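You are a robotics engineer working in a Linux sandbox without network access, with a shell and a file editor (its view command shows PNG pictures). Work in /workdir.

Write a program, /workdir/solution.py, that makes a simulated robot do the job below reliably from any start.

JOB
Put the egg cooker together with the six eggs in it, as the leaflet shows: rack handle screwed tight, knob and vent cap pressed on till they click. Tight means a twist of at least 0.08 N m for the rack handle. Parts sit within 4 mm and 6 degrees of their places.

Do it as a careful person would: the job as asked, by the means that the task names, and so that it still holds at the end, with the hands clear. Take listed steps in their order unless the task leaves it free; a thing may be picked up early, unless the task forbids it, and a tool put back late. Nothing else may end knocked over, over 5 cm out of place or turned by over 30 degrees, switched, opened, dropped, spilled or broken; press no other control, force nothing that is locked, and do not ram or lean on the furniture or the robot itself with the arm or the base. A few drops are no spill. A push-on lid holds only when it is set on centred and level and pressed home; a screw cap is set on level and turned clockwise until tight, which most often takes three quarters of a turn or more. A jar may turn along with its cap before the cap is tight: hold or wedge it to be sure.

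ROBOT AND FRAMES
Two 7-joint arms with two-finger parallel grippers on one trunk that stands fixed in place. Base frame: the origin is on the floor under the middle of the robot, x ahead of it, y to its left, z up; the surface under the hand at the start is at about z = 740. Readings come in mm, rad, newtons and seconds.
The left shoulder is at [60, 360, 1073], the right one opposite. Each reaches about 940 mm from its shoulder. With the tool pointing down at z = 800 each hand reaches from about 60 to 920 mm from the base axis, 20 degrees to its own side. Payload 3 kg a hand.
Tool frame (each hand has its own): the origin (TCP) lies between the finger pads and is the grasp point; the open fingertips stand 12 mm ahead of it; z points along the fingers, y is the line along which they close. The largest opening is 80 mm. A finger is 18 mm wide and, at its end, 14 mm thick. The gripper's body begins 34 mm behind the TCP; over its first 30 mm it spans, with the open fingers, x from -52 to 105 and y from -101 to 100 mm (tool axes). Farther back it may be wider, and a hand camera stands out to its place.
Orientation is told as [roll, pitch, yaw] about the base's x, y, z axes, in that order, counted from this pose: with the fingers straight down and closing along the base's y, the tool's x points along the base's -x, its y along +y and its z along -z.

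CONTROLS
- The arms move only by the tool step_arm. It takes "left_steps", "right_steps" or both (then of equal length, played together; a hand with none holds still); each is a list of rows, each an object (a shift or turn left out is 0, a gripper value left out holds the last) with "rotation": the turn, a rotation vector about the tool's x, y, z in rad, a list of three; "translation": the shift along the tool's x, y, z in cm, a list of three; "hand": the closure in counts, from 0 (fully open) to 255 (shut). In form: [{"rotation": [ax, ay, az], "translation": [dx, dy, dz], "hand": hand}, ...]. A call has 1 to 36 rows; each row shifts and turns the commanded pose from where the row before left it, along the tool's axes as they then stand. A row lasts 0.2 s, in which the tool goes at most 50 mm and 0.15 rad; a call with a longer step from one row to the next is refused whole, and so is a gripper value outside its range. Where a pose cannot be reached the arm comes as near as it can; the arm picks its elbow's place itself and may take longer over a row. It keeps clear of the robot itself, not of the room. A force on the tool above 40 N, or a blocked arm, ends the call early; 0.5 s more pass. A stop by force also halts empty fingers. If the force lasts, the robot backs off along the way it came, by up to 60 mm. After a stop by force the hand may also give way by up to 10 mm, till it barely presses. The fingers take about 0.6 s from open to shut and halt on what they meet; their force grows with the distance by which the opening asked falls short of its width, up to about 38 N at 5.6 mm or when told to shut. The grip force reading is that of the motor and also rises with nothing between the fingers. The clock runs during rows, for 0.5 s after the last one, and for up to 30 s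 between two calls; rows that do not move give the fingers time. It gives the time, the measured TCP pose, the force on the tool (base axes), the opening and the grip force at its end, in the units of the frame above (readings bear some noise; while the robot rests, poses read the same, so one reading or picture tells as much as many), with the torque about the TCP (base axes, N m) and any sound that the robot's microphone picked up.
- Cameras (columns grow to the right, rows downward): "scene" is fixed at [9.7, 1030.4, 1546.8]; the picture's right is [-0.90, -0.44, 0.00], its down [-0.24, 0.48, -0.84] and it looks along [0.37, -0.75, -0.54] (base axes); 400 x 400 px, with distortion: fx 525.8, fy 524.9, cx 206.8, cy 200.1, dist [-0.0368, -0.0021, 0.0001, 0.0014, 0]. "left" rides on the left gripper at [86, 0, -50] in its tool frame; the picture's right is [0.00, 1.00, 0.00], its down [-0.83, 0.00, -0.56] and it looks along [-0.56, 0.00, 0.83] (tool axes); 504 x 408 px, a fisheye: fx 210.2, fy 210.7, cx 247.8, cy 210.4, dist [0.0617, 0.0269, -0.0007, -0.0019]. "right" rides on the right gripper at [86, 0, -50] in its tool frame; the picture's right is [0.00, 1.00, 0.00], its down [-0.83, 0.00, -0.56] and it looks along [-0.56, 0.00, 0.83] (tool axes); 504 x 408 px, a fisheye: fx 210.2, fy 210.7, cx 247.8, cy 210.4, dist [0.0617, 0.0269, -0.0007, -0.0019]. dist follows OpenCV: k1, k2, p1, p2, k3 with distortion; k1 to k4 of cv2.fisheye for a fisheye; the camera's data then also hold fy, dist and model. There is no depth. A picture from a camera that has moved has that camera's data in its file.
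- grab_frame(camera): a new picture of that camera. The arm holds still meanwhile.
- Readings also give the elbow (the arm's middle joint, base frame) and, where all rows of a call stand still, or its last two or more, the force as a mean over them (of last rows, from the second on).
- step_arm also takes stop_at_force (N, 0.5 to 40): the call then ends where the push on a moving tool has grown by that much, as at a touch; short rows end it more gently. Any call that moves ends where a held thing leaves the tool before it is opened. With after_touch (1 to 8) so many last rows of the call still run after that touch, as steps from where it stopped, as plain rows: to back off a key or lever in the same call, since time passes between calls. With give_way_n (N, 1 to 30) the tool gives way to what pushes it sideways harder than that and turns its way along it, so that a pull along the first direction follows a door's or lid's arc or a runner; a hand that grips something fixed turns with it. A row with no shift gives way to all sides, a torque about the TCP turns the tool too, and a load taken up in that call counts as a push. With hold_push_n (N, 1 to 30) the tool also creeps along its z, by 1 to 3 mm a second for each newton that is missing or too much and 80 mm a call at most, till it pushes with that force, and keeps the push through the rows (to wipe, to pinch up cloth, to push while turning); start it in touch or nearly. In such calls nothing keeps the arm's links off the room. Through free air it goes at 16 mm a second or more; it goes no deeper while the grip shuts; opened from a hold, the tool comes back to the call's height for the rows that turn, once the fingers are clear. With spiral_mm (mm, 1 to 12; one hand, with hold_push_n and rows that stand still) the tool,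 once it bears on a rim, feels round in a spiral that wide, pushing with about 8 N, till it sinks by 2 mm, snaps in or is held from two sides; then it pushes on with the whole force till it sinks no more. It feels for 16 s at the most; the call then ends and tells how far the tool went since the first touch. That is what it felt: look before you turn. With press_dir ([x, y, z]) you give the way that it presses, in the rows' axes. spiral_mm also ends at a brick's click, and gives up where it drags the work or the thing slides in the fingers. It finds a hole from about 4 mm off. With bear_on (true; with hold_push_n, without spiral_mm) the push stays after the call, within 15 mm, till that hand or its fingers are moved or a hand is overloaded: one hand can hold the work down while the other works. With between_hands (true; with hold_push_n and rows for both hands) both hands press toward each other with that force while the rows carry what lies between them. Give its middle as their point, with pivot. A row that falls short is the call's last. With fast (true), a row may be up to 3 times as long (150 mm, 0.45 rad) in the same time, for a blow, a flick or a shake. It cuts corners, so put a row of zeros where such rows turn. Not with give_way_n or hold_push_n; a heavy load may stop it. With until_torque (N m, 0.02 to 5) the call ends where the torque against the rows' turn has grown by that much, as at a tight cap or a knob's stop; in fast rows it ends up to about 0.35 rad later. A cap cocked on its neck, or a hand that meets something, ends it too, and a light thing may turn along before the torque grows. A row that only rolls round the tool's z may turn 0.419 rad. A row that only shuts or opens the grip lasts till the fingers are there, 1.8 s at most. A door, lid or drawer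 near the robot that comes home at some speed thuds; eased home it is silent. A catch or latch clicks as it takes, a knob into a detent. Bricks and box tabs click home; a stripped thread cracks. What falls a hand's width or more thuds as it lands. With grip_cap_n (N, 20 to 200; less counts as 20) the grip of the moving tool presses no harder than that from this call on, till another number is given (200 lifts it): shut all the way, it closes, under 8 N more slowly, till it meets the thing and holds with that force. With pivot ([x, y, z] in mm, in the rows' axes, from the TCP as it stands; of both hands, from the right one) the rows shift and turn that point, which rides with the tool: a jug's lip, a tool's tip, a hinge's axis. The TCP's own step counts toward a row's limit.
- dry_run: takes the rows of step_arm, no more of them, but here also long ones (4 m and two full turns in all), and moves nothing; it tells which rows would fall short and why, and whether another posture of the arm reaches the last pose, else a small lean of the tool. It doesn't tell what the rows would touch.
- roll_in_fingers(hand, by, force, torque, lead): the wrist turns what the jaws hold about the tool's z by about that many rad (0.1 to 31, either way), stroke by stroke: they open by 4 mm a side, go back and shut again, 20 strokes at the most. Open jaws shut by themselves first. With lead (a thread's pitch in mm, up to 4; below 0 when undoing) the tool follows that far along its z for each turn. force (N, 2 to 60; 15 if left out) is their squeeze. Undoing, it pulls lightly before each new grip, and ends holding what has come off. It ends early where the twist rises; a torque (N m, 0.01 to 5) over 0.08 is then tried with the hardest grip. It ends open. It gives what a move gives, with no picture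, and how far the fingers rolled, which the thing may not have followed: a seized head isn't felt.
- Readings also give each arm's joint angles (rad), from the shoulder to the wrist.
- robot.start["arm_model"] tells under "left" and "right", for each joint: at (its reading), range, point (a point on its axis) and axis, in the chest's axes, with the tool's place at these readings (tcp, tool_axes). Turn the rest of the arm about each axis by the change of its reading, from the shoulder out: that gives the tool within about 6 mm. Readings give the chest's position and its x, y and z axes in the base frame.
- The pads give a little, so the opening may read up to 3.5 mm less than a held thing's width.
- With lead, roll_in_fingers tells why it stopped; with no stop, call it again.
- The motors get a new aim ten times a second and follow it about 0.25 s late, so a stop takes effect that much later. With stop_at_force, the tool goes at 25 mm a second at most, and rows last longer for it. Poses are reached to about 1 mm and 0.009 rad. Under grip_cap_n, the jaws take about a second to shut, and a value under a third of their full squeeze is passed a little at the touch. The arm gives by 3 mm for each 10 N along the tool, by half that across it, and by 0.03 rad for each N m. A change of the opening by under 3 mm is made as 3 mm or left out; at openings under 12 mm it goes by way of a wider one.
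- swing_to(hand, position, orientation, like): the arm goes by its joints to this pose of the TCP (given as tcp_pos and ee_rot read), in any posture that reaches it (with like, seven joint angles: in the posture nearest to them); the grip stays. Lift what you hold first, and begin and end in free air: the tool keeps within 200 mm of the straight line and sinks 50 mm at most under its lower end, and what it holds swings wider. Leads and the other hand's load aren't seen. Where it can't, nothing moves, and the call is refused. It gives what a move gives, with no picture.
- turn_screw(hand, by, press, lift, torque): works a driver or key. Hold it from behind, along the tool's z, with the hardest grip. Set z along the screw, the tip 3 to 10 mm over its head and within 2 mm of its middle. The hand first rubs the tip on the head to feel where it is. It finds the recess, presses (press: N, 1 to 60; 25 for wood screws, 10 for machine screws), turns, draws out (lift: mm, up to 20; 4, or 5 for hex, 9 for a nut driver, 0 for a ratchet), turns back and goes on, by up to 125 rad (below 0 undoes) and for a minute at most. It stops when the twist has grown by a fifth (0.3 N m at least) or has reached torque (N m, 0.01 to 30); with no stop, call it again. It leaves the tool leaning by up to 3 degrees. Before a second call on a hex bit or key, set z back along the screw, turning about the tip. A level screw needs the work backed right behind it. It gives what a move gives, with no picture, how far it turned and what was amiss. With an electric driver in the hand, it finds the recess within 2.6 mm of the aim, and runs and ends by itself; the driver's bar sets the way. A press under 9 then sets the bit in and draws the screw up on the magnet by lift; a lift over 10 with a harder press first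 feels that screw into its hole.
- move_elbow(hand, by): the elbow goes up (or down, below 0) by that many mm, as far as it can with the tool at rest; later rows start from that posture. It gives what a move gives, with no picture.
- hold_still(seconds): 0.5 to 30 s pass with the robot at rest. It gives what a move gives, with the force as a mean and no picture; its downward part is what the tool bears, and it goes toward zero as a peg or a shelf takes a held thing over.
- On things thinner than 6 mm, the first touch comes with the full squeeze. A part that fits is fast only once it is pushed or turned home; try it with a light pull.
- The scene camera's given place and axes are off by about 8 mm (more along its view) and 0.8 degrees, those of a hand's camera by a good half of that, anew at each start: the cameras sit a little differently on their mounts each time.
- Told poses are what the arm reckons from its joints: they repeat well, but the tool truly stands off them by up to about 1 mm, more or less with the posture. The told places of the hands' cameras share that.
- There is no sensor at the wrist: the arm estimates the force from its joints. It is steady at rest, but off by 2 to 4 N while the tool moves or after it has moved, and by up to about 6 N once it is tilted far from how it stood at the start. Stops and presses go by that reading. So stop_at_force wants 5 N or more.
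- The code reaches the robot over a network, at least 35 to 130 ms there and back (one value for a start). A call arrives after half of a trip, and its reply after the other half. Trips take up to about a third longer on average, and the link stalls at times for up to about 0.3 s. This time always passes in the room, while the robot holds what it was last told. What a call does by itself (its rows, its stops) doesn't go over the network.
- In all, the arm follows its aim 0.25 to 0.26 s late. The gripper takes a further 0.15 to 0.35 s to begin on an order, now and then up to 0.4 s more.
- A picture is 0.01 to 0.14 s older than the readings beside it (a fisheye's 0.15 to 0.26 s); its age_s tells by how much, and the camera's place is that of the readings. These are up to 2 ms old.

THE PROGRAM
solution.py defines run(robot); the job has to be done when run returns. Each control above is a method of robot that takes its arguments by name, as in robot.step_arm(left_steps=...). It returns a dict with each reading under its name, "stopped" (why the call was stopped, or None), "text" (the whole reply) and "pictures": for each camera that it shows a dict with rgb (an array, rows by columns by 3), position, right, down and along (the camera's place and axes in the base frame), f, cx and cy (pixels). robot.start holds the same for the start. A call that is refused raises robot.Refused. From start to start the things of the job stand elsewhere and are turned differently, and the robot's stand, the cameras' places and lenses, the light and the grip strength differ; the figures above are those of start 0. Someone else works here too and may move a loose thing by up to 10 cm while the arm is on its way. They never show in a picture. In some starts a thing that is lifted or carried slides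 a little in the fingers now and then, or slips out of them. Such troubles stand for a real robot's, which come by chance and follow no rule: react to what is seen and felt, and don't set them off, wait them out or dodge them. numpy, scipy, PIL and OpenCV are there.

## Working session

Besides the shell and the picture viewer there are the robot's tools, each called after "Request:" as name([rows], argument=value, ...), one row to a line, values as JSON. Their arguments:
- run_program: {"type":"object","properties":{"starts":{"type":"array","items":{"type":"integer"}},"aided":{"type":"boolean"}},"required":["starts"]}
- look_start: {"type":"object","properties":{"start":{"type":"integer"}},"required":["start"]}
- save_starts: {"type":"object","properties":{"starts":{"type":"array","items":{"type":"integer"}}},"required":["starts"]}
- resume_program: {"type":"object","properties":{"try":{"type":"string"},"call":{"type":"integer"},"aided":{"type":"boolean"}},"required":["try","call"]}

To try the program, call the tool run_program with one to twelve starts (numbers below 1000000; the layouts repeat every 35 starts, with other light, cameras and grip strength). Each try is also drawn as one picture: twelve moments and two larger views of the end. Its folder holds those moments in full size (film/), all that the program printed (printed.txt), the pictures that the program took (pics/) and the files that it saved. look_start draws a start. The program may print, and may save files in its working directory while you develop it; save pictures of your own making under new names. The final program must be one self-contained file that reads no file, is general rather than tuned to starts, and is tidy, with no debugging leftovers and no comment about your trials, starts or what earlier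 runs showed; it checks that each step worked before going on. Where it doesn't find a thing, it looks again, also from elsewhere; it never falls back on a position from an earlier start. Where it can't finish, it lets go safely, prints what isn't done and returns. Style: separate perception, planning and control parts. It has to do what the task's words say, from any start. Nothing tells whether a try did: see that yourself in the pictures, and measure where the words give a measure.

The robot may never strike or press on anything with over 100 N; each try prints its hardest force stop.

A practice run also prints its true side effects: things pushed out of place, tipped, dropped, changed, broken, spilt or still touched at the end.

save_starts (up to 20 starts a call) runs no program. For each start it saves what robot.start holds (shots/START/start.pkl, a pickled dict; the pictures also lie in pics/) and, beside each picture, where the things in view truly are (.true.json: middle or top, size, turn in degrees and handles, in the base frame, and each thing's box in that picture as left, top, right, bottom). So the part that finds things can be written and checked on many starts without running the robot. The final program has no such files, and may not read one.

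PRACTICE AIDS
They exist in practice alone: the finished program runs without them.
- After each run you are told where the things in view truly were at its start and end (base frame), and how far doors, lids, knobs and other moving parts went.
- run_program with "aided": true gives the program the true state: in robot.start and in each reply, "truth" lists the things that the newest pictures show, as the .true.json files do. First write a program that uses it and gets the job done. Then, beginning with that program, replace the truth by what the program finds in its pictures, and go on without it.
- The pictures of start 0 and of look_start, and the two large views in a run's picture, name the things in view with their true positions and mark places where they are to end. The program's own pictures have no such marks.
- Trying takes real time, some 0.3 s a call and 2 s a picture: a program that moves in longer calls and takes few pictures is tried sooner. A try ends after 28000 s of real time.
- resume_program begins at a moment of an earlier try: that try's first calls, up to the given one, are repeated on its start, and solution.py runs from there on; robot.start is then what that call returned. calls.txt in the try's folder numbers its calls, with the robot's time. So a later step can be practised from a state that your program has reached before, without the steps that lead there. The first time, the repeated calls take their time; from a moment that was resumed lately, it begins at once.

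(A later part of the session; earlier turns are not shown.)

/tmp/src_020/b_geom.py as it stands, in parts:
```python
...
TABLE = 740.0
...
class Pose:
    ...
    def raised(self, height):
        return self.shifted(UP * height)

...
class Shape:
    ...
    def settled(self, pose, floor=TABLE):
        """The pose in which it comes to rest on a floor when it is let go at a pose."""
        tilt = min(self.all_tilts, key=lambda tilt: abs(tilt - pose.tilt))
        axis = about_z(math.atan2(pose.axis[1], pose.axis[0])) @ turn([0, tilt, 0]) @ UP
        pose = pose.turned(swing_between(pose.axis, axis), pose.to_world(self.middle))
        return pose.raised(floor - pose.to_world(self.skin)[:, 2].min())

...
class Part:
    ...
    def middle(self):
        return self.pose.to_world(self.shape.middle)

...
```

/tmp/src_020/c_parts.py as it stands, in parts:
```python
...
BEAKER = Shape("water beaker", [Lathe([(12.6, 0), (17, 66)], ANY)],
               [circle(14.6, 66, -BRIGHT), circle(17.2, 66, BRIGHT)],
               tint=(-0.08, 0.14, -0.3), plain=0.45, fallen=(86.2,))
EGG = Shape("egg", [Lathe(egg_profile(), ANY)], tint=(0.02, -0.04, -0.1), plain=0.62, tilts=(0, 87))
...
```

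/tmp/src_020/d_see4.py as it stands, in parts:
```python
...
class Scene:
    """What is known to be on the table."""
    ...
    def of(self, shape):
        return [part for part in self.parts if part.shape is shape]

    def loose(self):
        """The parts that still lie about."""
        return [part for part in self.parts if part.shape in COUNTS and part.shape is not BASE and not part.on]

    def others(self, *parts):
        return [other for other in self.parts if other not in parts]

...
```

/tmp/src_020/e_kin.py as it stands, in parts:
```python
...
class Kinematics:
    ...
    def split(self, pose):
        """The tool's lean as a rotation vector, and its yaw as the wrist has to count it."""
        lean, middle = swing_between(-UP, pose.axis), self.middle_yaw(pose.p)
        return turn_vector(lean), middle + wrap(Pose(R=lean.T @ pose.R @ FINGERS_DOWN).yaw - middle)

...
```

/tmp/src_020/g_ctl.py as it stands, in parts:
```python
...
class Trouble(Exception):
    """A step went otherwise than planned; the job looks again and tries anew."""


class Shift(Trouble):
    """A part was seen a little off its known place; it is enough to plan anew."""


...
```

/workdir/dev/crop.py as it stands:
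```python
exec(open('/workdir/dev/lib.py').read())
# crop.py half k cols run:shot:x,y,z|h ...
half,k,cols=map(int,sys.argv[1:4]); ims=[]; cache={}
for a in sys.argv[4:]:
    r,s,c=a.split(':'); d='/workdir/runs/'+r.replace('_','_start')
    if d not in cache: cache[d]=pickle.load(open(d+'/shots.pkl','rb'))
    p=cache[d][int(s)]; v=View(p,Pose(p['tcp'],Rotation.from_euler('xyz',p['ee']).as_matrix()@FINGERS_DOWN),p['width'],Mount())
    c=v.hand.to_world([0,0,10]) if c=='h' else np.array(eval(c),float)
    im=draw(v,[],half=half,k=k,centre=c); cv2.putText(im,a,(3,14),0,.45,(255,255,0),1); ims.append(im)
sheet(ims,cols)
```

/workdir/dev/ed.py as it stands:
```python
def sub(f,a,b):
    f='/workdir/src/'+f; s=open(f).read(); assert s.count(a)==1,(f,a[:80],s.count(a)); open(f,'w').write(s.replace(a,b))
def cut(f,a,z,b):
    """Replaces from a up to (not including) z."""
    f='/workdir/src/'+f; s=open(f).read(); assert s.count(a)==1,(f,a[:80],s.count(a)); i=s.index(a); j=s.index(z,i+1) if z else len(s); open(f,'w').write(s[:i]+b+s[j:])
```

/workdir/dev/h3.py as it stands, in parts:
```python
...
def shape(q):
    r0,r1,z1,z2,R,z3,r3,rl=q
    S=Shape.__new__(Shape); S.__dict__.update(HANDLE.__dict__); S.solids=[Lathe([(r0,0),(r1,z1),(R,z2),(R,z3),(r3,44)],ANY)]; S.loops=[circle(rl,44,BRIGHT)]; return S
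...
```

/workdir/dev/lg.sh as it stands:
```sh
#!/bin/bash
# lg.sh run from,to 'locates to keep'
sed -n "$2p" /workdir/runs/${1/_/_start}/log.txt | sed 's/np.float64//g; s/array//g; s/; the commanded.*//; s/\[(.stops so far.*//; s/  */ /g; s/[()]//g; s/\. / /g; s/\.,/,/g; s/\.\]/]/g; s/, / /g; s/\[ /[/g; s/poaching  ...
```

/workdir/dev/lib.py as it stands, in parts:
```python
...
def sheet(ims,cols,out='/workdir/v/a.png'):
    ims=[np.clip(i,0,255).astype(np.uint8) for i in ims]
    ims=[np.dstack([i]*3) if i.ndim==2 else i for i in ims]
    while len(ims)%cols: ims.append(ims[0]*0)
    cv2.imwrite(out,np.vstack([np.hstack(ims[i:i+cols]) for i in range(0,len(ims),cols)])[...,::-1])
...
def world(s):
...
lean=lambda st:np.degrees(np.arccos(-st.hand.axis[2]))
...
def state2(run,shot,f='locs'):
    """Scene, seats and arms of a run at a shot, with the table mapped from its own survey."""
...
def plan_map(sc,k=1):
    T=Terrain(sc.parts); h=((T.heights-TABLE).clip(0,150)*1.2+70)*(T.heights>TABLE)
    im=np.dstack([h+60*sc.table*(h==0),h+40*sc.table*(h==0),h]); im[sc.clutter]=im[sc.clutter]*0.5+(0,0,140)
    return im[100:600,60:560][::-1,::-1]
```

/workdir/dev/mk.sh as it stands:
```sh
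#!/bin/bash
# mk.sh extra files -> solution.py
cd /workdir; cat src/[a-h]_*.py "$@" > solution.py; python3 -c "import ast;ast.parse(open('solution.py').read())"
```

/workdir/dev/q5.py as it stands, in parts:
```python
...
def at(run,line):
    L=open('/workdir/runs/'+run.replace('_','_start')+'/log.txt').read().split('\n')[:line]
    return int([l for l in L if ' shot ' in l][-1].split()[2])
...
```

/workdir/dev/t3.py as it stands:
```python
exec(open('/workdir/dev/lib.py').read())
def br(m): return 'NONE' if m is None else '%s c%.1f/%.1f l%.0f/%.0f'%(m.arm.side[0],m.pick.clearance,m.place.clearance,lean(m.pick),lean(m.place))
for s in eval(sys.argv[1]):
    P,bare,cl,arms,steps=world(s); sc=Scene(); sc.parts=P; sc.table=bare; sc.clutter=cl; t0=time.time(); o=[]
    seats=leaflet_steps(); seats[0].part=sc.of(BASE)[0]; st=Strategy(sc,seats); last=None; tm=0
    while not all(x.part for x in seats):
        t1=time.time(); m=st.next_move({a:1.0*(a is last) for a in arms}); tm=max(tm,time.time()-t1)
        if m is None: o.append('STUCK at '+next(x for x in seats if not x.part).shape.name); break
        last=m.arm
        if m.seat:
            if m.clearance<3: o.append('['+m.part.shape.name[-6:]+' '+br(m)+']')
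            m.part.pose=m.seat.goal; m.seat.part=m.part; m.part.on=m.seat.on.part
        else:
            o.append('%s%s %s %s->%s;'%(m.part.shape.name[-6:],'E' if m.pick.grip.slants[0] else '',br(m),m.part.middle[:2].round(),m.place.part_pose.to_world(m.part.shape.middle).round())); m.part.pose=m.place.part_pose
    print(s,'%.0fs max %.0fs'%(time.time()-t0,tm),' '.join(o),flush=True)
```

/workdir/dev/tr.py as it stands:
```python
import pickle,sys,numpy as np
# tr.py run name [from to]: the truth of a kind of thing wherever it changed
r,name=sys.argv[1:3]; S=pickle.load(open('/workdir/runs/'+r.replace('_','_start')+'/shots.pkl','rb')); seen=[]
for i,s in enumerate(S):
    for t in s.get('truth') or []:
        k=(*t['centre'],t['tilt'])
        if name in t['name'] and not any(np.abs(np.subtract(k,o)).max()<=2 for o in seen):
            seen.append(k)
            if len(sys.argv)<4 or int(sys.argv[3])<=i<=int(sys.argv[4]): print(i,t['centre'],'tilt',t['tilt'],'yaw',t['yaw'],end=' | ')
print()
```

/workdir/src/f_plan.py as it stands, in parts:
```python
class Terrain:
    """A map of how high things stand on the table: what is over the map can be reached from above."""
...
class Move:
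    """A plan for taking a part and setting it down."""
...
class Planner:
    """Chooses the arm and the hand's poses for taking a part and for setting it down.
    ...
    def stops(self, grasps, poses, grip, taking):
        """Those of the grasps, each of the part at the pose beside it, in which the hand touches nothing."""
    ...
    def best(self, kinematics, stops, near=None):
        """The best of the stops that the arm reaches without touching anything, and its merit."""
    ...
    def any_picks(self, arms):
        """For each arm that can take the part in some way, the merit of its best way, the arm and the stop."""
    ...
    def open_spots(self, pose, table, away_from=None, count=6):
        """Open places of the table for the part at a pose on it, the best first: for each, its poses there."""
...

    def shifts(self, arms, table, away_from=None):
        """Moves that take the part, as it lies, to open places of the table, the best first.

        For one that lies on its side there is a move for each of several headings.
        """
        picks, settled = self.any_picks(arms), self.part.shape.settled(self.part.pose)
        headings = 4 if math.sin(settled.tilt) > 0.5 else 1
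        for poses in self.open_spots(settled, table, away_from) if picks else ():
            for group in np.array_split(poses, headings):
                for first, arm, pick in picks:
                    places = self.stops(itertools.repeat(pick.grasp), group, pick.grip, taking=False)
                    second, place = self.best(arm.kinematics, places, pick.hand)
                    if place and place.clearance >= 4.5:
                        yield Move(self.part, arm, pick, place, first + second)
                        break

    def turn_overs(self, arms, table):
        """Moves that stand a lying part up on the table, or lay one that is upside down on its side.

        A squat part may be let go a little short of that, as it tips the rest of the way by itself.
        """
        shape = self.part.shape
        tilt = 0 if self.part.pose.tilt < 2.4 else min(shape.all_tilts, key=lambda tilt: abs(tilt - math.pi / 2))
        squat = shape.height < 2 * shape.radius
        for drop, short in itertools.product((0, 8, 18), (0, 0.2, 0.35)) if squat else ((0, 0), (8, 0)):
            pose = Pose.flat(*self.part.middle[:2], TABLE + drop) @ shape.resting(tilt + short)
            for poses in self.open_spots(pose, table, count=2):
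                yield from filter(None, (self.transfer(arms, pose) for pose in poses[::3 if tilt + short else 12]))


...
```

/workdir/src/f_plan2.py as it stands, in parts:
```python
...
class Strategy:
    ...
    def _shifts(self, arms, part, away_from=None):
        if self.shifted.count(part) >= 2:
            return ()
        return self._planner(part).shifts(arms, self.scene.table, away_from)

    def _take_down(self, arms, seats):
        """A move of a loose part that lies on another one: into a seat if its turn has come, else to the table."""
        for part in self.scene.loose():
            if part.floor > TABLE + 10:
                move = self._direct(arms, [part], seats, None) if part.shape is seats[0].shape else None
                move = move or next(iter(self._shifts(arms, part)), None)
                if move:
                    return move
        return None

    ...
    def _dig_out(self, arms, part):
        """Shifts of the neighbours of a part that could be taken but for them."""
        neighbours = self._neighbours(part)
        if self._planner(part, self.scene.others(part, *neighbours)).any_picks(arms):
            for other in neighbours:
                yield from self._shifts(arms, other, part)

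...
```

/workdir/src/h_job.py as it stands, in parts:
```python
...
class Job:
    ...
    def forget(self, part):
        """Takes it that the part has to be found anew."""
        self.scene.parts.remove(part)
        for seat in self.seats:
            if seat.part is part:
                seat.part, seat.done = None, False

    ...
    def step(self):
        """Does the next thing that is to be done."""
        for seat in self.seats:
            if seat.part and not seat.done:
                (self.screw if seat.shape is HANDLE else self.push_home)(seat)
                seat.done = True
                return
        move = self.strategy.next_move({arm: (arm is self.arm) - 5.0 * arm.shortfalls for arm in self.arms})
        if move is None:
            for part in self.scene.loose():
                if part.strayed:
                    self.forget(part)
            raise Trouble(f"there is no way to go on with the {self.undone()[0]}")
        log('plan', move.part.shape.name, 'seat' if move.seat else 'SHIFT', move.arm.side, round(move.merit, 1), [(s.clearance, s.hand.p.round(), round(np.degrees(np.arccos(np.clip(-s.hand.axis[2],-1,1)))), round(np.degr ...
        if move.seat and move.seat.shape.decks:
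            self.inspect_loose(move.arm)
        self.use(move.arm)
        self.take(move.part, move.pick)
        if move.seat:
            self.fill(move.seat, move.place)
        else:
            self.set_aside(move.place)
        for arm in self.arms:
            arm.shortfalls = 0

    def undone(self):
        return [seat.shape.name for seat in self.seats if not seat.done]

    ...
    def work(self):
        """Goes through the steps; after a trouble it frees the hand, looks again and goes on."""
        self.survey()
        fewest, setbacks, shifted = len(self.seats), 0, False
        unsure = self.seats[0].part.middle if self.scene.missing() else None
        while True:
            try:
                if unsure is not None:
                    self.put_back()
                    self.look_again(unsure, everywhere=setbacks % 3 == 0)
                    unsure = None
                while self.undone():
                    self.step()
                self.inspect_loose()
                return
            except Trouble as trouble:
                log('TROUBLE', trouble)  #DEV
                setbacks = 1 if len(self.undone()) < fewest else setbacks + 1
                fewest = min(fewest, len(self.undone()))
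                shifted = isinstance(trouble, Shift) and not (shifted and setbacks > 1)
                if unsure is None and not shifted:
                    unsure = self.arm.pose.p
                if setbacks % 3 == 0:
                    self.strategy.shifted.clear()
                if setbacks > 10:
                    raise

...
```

```bash
cd /workdir && cat > /tmp/m.py <<'EOF'
__name__='x'
exec(open('/workdir/dev/q5.py').read())
ims=[]
for a in ('020_48:263','020_52:273'):
    run,line=a.split(':'); sc,seats,arms=state2(run,at(run,int(line)),'exam'); p=sc.parts[0]
    T=Terrain(sc.parts); h=((T.heights-TABLE).clip(0,150)*1.3+60)*(T.heights>TABLE); c=((p.middle[:2]-Terrain.CORNER)/1.5).astype(int)
    im=h[c[0]-110:c[0]+110,c[1]-110:c[1]+110][::-1,::-1]; ims.append(cv2.resize(im,None,fx=2,fy=2,interpolation=cv2.INTER_NEAREST))
    for name,gone in (('all',[]),('no beaker',sc.of(BEAKER)),('no eggs',[e for e in sc.of(EGG) if e.on]),('no loose',sc.loose()),('neither',sc.loose()+sc.of(BEAKER))):
        print(a,name,[(x.side,s.clearance,round(lean(s)),s.grip.slants[0]) for _,x,s in Planner(p,sc.others(p,*gone),sc.clutter).any_picks(arms)])
sheet(ims,2)
EOF
OMP_NUM_THREADS=1 python3 /tmp/m.py
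```

```text
020_48:263 all [('right', np.float64(4.5), 6, 80), ('left', np.float64(4.5), 6, 80)]
020_48:263 no beaker [('right', np.float64(4.5), 6, 80), ('left', np.float64(4.5), 6, 80)]
020_48:263 no eggs [('right', np.float64(4.5), 6, 80), ('left', np.float64(4.5), 6, 80)]
020_48:263 no loose [('right', np.float64(4.5), 6, 80), ('left', np.float64(4.5), 6, 80)]
020_48:263 neither [('right', np.float64(4.5), 6, 80), ('left', np.float64(4.5), 6, 80)]
020_52:273 all [('left', np.float64(9.0), 16, 60), ('right', np.float64(9.0), 16, 60)]
020_52:273 no beaker [('left', np.float64(9.0), 16, 60), ('right', np.float64(9.0), 16, 60)]
020_52:273 no eggs [('left', np.float64(9.0), 16, 60), ('right', np.float64(9.0), 16, 60)]
020_52:273 no loose [('left', np.float64(9.0), 16, 60), ('right', np.float64(9.0), 16, 60)]
020_52:273 neither [('left', np.float64(9.0), 16, 60), ('right', np.float64(9.0), 16, 60)]
```

```bash
cd /workdir && cat > /tmp/e10.py <<'EOF'
exec(open('/workdir/dev/ed.py').read())
cut('f_plan.py','    def shifts(self','    def turn_overs','''    def shifts(self, arms, table, away_from=None):
        """Moves that take the part to open places of the table, the best first.

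        It is set down as it will rest there or, if the hand can't do that, as it lies now.  For one that lies on
        its side there is a move for each of several headings.
        """
        part, picks, found = self.part, self.any_picks(arms), False
        for pose in (part.shape.settled(part.pose), part.pose.raised(TABLE + 3 - part.floor)):
            for poses in self.open_spots(pose, table, away_from) if picks and not found else ():
                for group in np.array_split(poses, 4 if math.sin(pose.tilt) > 0.5 else 1):
                    for first, arm, pick in picks:
                        places = self.stops(itertools.repeat(pick.grasp), group, pick.grip, taking=False)
                        second, place = self.best(arm.kinematics, places, pick.hand)
                        if place and place.clearance >= 4.5:
                            found = True
                            yield Move(part, arm, pick, place, first + second)
                            break

''')
sub('f_plan2.py','''                move = move or next(iter(self._shifts(arms, part)), None)
''','''                move = move or next(itertools.chain(self._shifts(arms, part), self._dig_out(arms, part)), None)
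''')
EOF
python3 /tmp/e10.py; export OMP_NUM_THREADS=1; (python3 dev/q5.py 020_52:273  > /tmp/o1 2>&1 &  python3 dev/q5.py 020_48:263 > /tmp/o2 2>&1; wait); cat /tmp/o1 /tmp/o2 | sed 's/  */ /g; s/\. / /g; s/\.\]/]/g'; dev/lg.sh 020_47 60,420 'rack' 110 | head -70
```

```text
020_52:273 [('egg', array([490., 56., 814]), 66)] missing [] seated 6
 egg l c9.0/18.0 l16/16 s60 [490 56 814] t66->[385 255 766] t66 1s;
 egg r c4.5/4.5 l10/10 s0 [ 506 -190 771] t0->SEAT t0 6s;
 egg l c9.0/4.5 l19/70 s0 [385 255 761] t87->SEAT t0 1s;
 egg l c6.0/6.0 l0/0 s0 [ 432 -250 771] t0->SEAT t0 1s;
 egg l c6.0/12.0 l0/0 s0 [ 435 -188 770] t0->SEAT t0 0s;
020_48:263 [('rack handle', array([441., -12., 753]), 79)] missing [] seated 4
 rack handle r c4.5/18.0 l6/6 s80 [441 -12 753] t79->[430 75 755] t79 7s;
 rack handle r c18.0/18.0 l1/80 s0 [430 75 752] t79->SEAT t0 1s;
 egg r c6.0/4.5 l10/10 s0 [ 444 -449 772] t0->SEAT t0 1s;
 egg r c4.5/4.5 l10/10 s0 [ 522 -395 771] t0->SEAT t0 1s;
 egg r c6.0/12.0 l0/0 s0 [ 529 -333 770] t0->SEAT t0 1s;
 SEATED timer knob True [-1 2.5 0.2] 0.3 q3 0.199
 plan water beaker seat left 28.2 [18.0 [590 -99 796] 0 -49 18.0 [416 -0 810] 0 -30]
[13] INJECT water beaker [416 -20 809] fall 36 None
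[14][15] locate rack handle 0.3 [-6.5 -2 0 ] [0 0 -0]
 guesses water beaker [0.52 [414 -115 759] 94 0.5 [419 -85 783] 130 0.38 [398 -88 782] 3 0.37 [371 40 779] 106
[16-19] EXAMINED water beaker 0.4 [414 -115 759] [409.6 -118.3 759.2] 108
[20-23] EXAMINED water beaker 0.32 [419 -85 783] [412.2 -98.7 783 ] 135
[24-27] EXAMINED water beaker 0.31 [398 -88 782] [400.8 -94.2 781.1] 135
 guesses rack handle [1.14 [393 -109 750] 82 0.61 [394 -98 773] 176 0.48 [436 212 769] 166 0.46 [385 -135 763]
[28-31] EXAMINED rack handle 0.66 [393 -109 750] [393.4 -107.5 752.9] 79
[32-41] locate rack 0.67 [0.2 0.7 0 ] [0 0 0]
 locate rack handle 0.66 [0.6 -1 0 ] [0 0 0.7]
 guesses water beaker [0.36 [427 -97 761] 90 0.35 [699 402 778] 133 0.24 [414 403 761] 89 0.22 [619 56 782] 11
[42-45] EXAMINED water beaker 0.36 [427 -97 761] [434.5 -110.9 764.3] 113
[46-49] EXAMINED water beaker 0.24 [699 402 778] [695 397.6 781.3] 114
[50-53] EXAMINED water beaker 0.25 [414 403 761] [413.1 399.5 750.5] 132
 plan rack seat left 28.3 [18.0 [484 298 774] 0 -3 18.0 [530 41 814] 0 -1]
[54-56] locate rack 0.76 [-1.4 -0.2 -0 ] [0 0 -0.1]
 INJECT rack [530 41 840] fall 74 None
 T! the rack slipped out of the fingers
[57][58] locate rack handle 0.84 [0.1 1.2 0 ] [0 -0 -0.5]
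 guesses rack [0.99 [529 50 813] 5 0.48 [528 110 817] 4 0.2 [510 24 805] 5]
[59-62] EXAMINED rack 0.63 [529 50 813] [529.1 50 813.1] 5
 plan rack SHIFT left 26.9 [18.0 [529 50 822] 5 -89 18.0 [430 301 774] 10 -89]
[63] locate rack 0.59 [-0.2 0.7 0.5] [-0 -0 -0.1]
[64] held rack [0.56 0.48 0.38] [0.5 1.1 -0.2] [-0.1 0 0.1]
[65] locate rack 0.74 [-0.4 -0.5 0.2] [-0 0 -0.1]
 plan rack seat left 28.0 [18.0 [430 299 773] 0 1 18.0 [529 41 814] 0 -1]
[66-68] locate rack 0.78 [-0.6 -1.1 0.6] [0 -0 0]
 INJECT rack [473 258 792] fall 26 None
 T! the rack slipped out of the fingers
[69][70] guesses rack [1.45 [465 264 764] 1 0.81 [466 204 764] 1 0.65 [464 324 765] 2 0.32 [444 242 765] 6]
[71-74] EXAMINED rack 0.74 [465 264 764] [465.4 264.8 764.3] 0
[75-84] locate rack handle 0.67 [-0.4 -0.9 0 ] [-0 -0 0.7]
 locate rack 0.66 [0.2 -0.4 0 ] [-0 -0 0.1]
 plan rack seat right 27.2 [18.0 [466 264 773] 0 31 18.0 [530 41 814] 0 29]
[85-87] locate rack 0.8 [-0.2 0.3 1.7] [0 0 -0.1]
 INJECT rack [486 120 829] fall 63 None
 T! the rack slipped out of the fingers
[88][89] guesses rack [0.43 [471 170 783] 13 0.29 [441 220 771] 10 0.17 [483 202 772] 7 0.16 [443 176 771] 6]
[90-93] EXAMINED rack 0.62 [471 170 783] [470.2 172.7 793.2] 20
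 plan rack seat left 26.8 [18.0 [469 175 801] 10 -59 18.0 [529 40 814] 10 -91]
[94-96] locate rack 0.83 [-0.6 0.5 1.1] [-0 -0 0]
 INJECT rack [491 110 838] fall 53 None
 T! the rack slipped out of the fingers
[97][98] guesses rack [0.38 [516 116 806] 7 0.37 [472 224 774] 19]
[99-102] EXAMINED rack 0.61 [516 116 806] [492.9 173 796.3] 21
 plan rack seat left 25.8 [12.0 [492 175 807] 1 -68 18.0 [529 38 817] 20 -91]
[103-105] locate rack 0.04 [-0 2.6 0.1] [0 0 -0.2]
 T! the rack isn't where it was
```

```bash
cd /workdir && grep -n "shot 10[0-9]\|shot 11[0-2]" runs/020_start47/log.txt | head -3; awk '/shot 102 /{f=1} f{print; n++} n>22{exit}' runs/020_start47/log.txt | sed 's/np.float64//g; s/  */ /g' | cut -c1-170; python3 dev/crop.py 150 1 4 020_47:102:492,173,796 020_47:103:492,173,796 020_47:104:492,173,796 020_47:105:492,173,796 && echo ok
```

```text
402:#283 shot 100 left 
404:#285 shot 101 left 
406:#287 shot 102 left 
#287 shot 102 left 
> EXAMINED rack 0.61 [516. 116. 806.] [492.9 173. 796.3] 21
> plan rack seat left 25.8 [(12.0, array([492., 175., 807.]), 1, -68), (18.0, array([529., 38., 817.]), 20, -91)]
#288 step l 17 t855.9 [529.2, 40.2, 919.4] [-0.2, 5.3, -80.3] F [0.7, 2.3, -0.3] w 79.6 g 0.1 
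#289 shot 103 left 
#290 step l 13 t859.2 [529.0, 39.8, 919.7] [0.1, 5.6, 11.9] F [0.7, 1.8, -0.4] w 79.6 g 0.0 
#291 shot 104 left 
> locate base 0.76 [0. 0.3 0. ] [ 0. 0. -0.1]
#292 step l 14 t863.0 [492.1, 175.7, 844.2] [0.5, -1.0, -68.4] F [1.0, -1.6, 0.6] w 26.5 g 0.1 
#293 shot 105 left 
> locate rack 0.04 [-0. 2.6 0.1] [ 0. 0. -0.2]
> TROUBLE the rack isn't where it was
#294 step l 11 t866.1 [399.8, 518.9, 1079.8] [0.1, -0.1, 0.0] F [-0.1, 2.0, -0.5] w 26.5 g 0.1 
ok
```

View /workdir/v/a.png

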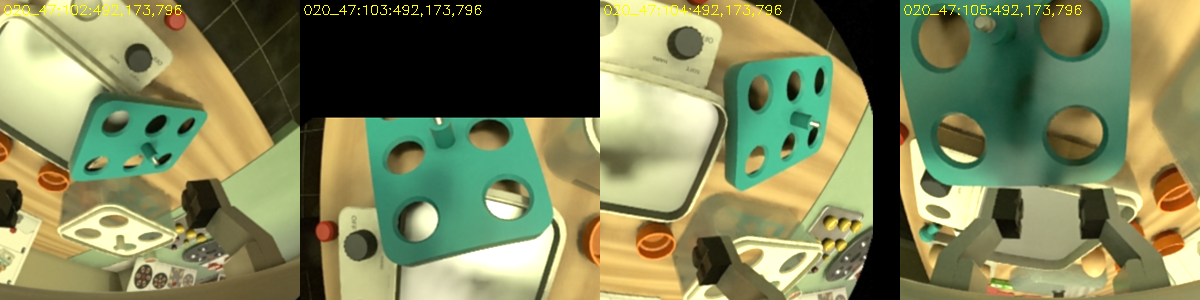

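```bash
cd /workdir && python3 dev/tr.py 020_47 'egg rack' 85 130; awk '/shot 105 /{f=1} f{print}' runs/020_start47/log.txt | grep "^>" | grep -v "locate [^r]\|locate rack h" | sed 's/np.float64//g; s/  */ /g; s/array//g' | cut -c1-150 | head -16; cat dev/p2.py; cat src/d_see2.py
```

```text
88 [469.0, 173.0, 795.0] tilt 20 yaw -59.0 | 97 [492.0, 173.0, 797.0] tilt 21 yaw -69.0 | 103 [467.0, 203.0, 792.0] tilt 18 yaw -67.0 | 104 [446.0, 228.0, 789.0] tilt 16 yaw -65.0 | 
> locate rack 0.04 [-0. 2.6 0.1] [ 0. 0. -0.2]
> TROUBLE the rack isn't where it was
exec(open('/workdir/dev/lib.py').read())
# p2.py run:shots:shape:px,py:true ...   guesses + identify on recorded pictures
def views_of(run,idx):
    d='/workdir/runs/'+run.replace('_','_start'); V,M,T,sh=load(d); L=pickle.load(open(d+'/locs.pkl','rb'))
    for l in L:
        for i,e,t in l['views']: M[sh[i]['cam']].error=e; M[sh[i]['cam']].table_tint=t
    for i in idx: V[i].clear=V[i]._clear_pixels()
    l=next(l for l in L[::-1] if l['views'] and l['views'][-1][0]<=max(idx))
    return [V[i] for i in idx],[Part(SH[n],Pose(p,R)) for n,p,R in l['parts']],sh
if __name__=='__main__':
  log=lambda *a:print('   ',*a); ims=[]
  for a in sys.argv[1:]:
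    run,idx,name,true=a.split(':'); idx=list(eval(idx+',')); true=np.array(eval(true),float); S=globals()[name]
    vs,P,sh=views_of(run,idx); sc=Scene(); sc.parts=[p for p in P if not(p.shape is S and (COUNTS[S]==1 or np.linalg.norm(p.middle-true)<25))]
    t=time.time(); G=sc.guesses(vs,S,true+(20,20,0)); print(a,'%.0fs'%(time.time()-t))
    for g in G[:2]:
        t=time.time(); s,p=identify(vs,g,sc.parts); print('  id',round(s,2),p.middle.round(),round(np.degrees(p.pose.tilt)),'%.0fs'%(time.time()-t))
        if g is G[0]: ims+=[draw(v,[p],sc.parts,half=50 if S.reach<50 else 100,k=2 if S.reach<50 else 1) for v in vs[:2]]
  sheet(ims,6)


def fit(views, parts, doubts, others=(), spans=(5, 3, 2), calibrate=False):
    """Shifts and turns the parts till their edges lie on the pictures' edges.

    A doubt is a 6 x 6 matrix whose columns are the shifts and turns that a part may plausibly be off by.
    With calibrate, the cameras' mounts are corrected as well.
    """
    mounts = list({id(view.mount): view.mount for view in views}.values()) if calibrate else []
    size = 6 * (len(parts) + len(mounts) + calibrate * len(views))
    taken = np.zeros(size)
    for span in spans:
        matches = [(i, j, EdgeMatch(view, part, [o for o in (*parts, *others) if o is not part], span))
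                   for i, view in enumerate(views) for j, part in enumerate(parts) if view.faces(part)]
        for tolerance in (span, span / 2):
            normal, pull = np.eye(size), -taken
            for i, j, match in matches:
                if match.count < 4:
                    continue
                blocks, slopes = [j], [match.motion_slopes(parts[j].middle) @ doubts[j]]
                if calibrate:
                    view = views[i]
                    moved = -match.motion_slopes(view.camera.p)
                    blocks += [len(parts) + mounts.index(view.mount), len(parts) + len(mounts) + i]
                    slopes += [moved @ doubt(*MOUNT_DOUBT, axes=view.hand.R), moved @ view.doubt]
                index = (6 * np.array(blocks)[:, None] + np.arange(6)).ravel()
                slopes, weights = np.hstack(slopes), match.weights(tolerance) / 0.7 ** 2
                normal[np.ix_(index, index)] += slopes.T @ (slopes * weights[:, None])
                pull[index] += slopes.T @ (weights * match.misses())
            step = np.linalg.solve(normal, pull)
            taken += step
            steps = iter(step.reshape(-1, 6))
            for part, matrix in zip(parts, doubts):
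                change = matrix @ next(steps)
                part.pose = part.pose.turned(turn(change[3:]), part.middle).shifted(change[:3])
            for mount in mounts:
                mount.error += doubt(*MOUNT_DOUBT) @ next(steps)
            for view, change in zip(views, steps):
                view.error += view.doubt @ change
    return normal


def doubt(shift, angle, axes=np.eye(3)):
    """How far a pose may be off along and about the given axes."""
    matrix = np.zeros((6, 6))
    matrix[:3, :3], matrix[3:, 3:] = axes * shift, axes * angle
    return matrix


MOUNT_DOUBT = 5.0, 0.007
```

```bash
cd /workdir && tail -n 14 runs/020_start47/log.txt | cut -c1-200; cat runs/020_start47/printed.txt | head -5; awk '/TROUBLE/' runs/020_start47/log.txt | cut -c1-60 | uniq -c
```

```text
#286 step l 16  t825.7 [450.4, 57.2, 950.8] [0.2, 0.0, 41.4] F [2.0, -0.5, -0.3] w 79.6 g 0.1  
#287 shot 102 left 
> EXAMINED rack 0.61 [516. 116. 806.] [492.9 173.  796.3] 21
> plan rack seat left 25.8 [(12.0, array([492., 175., 807.]), 1, -68), (18.0, array([529.,  38., 817.]), 20, -91)]
#288 step l 17  t855.9 [529.2, 40.2, 919.4] [-0.2, 5.3, -80.3] F [0.7, 2.3, -0.3] w 79.6 g 0.1  
#289 shot 103 left 
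#290 step l 13  t859.2 [529.0, 39.8, 919.7] [0.1, 5.6, 11.9] F [0.7, 1.8, -0.4] w 79.6 g 0.0  
#291 shot 104 left 
>   locate base 0.76 [0.  0.3 0. ] [ 0.   0.  -0.1]
#292 step l 14  t863.0 [492.1, 175.7, 844.2] [0.5, -1.0, -68.4] F [1.0, -1.6, 0.6] w 26.5 g 0.1  
#293 shot 105 left 
>   locate rack 0.04 [-0.   2.6  0.1] [ 0.   0.  -0.2]
> TROUBLE the rack isn't where it was
#294 step l 11  t866.1 [399.8, 518.9, 1079.8] [0.1, -0.1, 0.0] F [-0.1, 2.0, -0.5] w 26.5 g 0.1  
Stopped: the rack isn't where it was. Not in place: water beaker, rack, rack handle, egg, upper tier, poaching cup, lid, vent cap.
      1 > TROUBLE injected
      1 > TROUBLE the water beaker slipped out of the fingers
      1 > TROUBLE injected
      1 > TROUBLE the rack slipped out of the fingers
      1 > TROUBLE injected
      1 > TROUBLE the rack slipped out of the fingers
      1 > TROUBLE injected
      1 > TROUBLE the rack slipped out of the fingers
      1 > TROUBLE injected
      1 > TROUBLE the rack slipped out of the fingers
      1 > TROUBLE the rack isn't where it was
```

```bash
cd /workdir && cat > /tmp/e11.py <<'EOF'
exec(open('/workdir/dev/ed.py').read())
sub('g_ctl.py','''    """A step went otherwise than planned; the job looks again and tries anew."""
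''','''    """A step went otherwise than planned; the job looks again and tries anew."""

    def __init__(self, message, place=None):
        super().__init__(message)
        self.place = place  # where to look, if not at the hand
''')
sub('h_job.py','''            for part in self.scene.loose():
                if part.strayed:
                    self.forget(part)
            raise Trouble(f"there is no way to go on with the {self.undone()[0]}")''','''            place = self.seats[0].part.middle
            for part in self.scene.loose():
                if part.strayed:
                    self.forget(part)
                    place = part.middle
            raise Trouble(f"there is no way to go on with the {self.undone()[0]}", place)''')
sub('h_job.py','''                    unsure = self.arm.pose.p
''','''                    unsure = self.arm.pose.p if trouble.place is None else trouble.place
''')
sub('h_job.py','if setbacks > 10:','if setbacks > 14:')
EOF
python3 /tmp/e11.py; export OMP_NUM_THREADS=1; rm -f dev/clut*.pkl; (python3 dev/t3.py "range(0,24,2)" > /tmp/o1 2>&1 &  python3 dev/t3.py "range(1,24,2)" > /tmp/o2 2>&1; wait); cat /tmp/o1 /tmp/o2 | sed 's/  */ /g; s/\. / /g; s/\.\]/]/g' | cut -c1-260
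```

```text
0 30s max 9s handleE r c9.0/18.0 l10/10 [ 380 -186]->[355 135 752];
2 26s max 9s 
4 27s max 9s handleE l c9.0/18.0 l1/1 [ 442 -207]->[400 165 752];
6 33s max 9s ng cup r c18.0/18.0 l30/30 [859 -3]->[490 135 756];
8 39s max 13s ng cup l c4.5/18.0 l30/30 [854 63]->[610 285 756];
10 28s max 10s 
12 24s max 8s 
14 26s max 9s ng cup r c12.0/18.0 l10/10 [718 70]->[385 195 756];
16 32s max 12s r tier l c18.0/18.0 l0/0 [586 145]->[565 180 799]; handleE l c6.0/18.0 l10/10 [ 435 -249]->[340 90 752];
18 31s max 10s egg l c6.0/18.0 l0/0 [ 530 -173]->[430 240 768];
20 27s max 9s 
22 175s max 18s ng cup r c18.0/9.0 l10/10 [766 -60]->[490 75 756]; r tier l c18.0/18.0 l0/0 [738 213]->[685 195 799]; beaker r c18.0/18.0 l20/20 [843 -39]->[ 475 -210 773]; r tier l c18.0/18.0 l0/0 [685 195]->[685 195 799]; ng cup l c12.0/18.0 l0/0 [788 42]->[
1 32s max 10s 
3 28s max 9s handleE l c9.0/18.0 l1/1 [ 503 -148]->[430 180 752];
5 29s max 12s 
7 36s max 16s ng cup r c12.0/4.5 l0/0 [716 59]->[ 565 -120 756];
9 36s max 7s ng cup r c9.0/18.0 l30/30 [849 -75]->[ 490 -120 756]; ng cup l c12.0/18.0 l0/0 [761 29]->[ 490 -225 756];
11 31s max 11s 
13 26s max 9s handleE l c9.0/18.0 l1/1 [ 525 -254]->[460 90 752];
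15 25s max 9s 
17 26s max 9s 
19 28s max 10s 
21 26s max 9s 
23 30s max 10s 
```

```bash
cd /workdir && grep "^22" /tmp/o1 | sed 's/  */ /g; s/\. / /g; s/\.\]/]/g'; ls -d runs/*start22 runs/*start57 2>/dev/null; for d in runs/*start22; do grep -c "SHIFT" $d/log.txt; done; cat > /tmp/m.py <<'EOF'
exec(open('/workdir/dev/lib.py').read())
ims=[]
for s in (22,18):
    P,bare,cl,arms,steps=world(s); sc=Scene(); sc.parts=P; sc.table=bare; sc.clutter=cl; ims.append(plan_map(sc))
sheet(ims,2)
EOF
python3 /tmp/m.py
```

```text
22 175s max 18s ng cup r c18.0/9.0 l10/10 [766 -60]->[490 75 756]; r tier l c18.0/18.0 l0/0 [738 213]->[685 195 799]; beaker r c18.0/18.0 l20/20 [843 -39]->[ 475 -210 773]; r tier l c18.0/18.0 l0/0 [685 195]->[685 195 799]; ng cup l c12.0/18.0 l0/0 [788 42]->[490 270 756];
runs/014_start22
runs/016_start22
runs/019_start22
1
3
2
```

View /workdir/v/a.png

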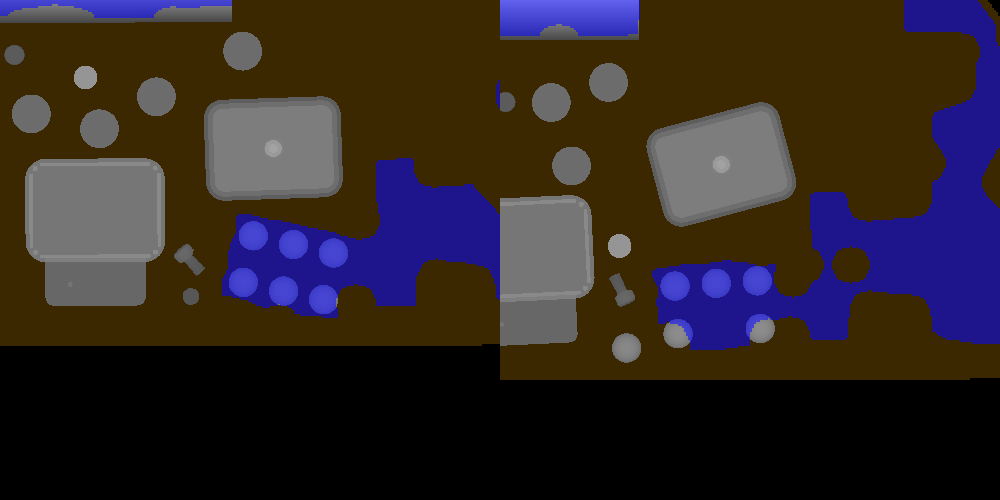

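```bash
cd /workdir && dev/mk.sh dev/dbg.py
```

```text
(no output)
```

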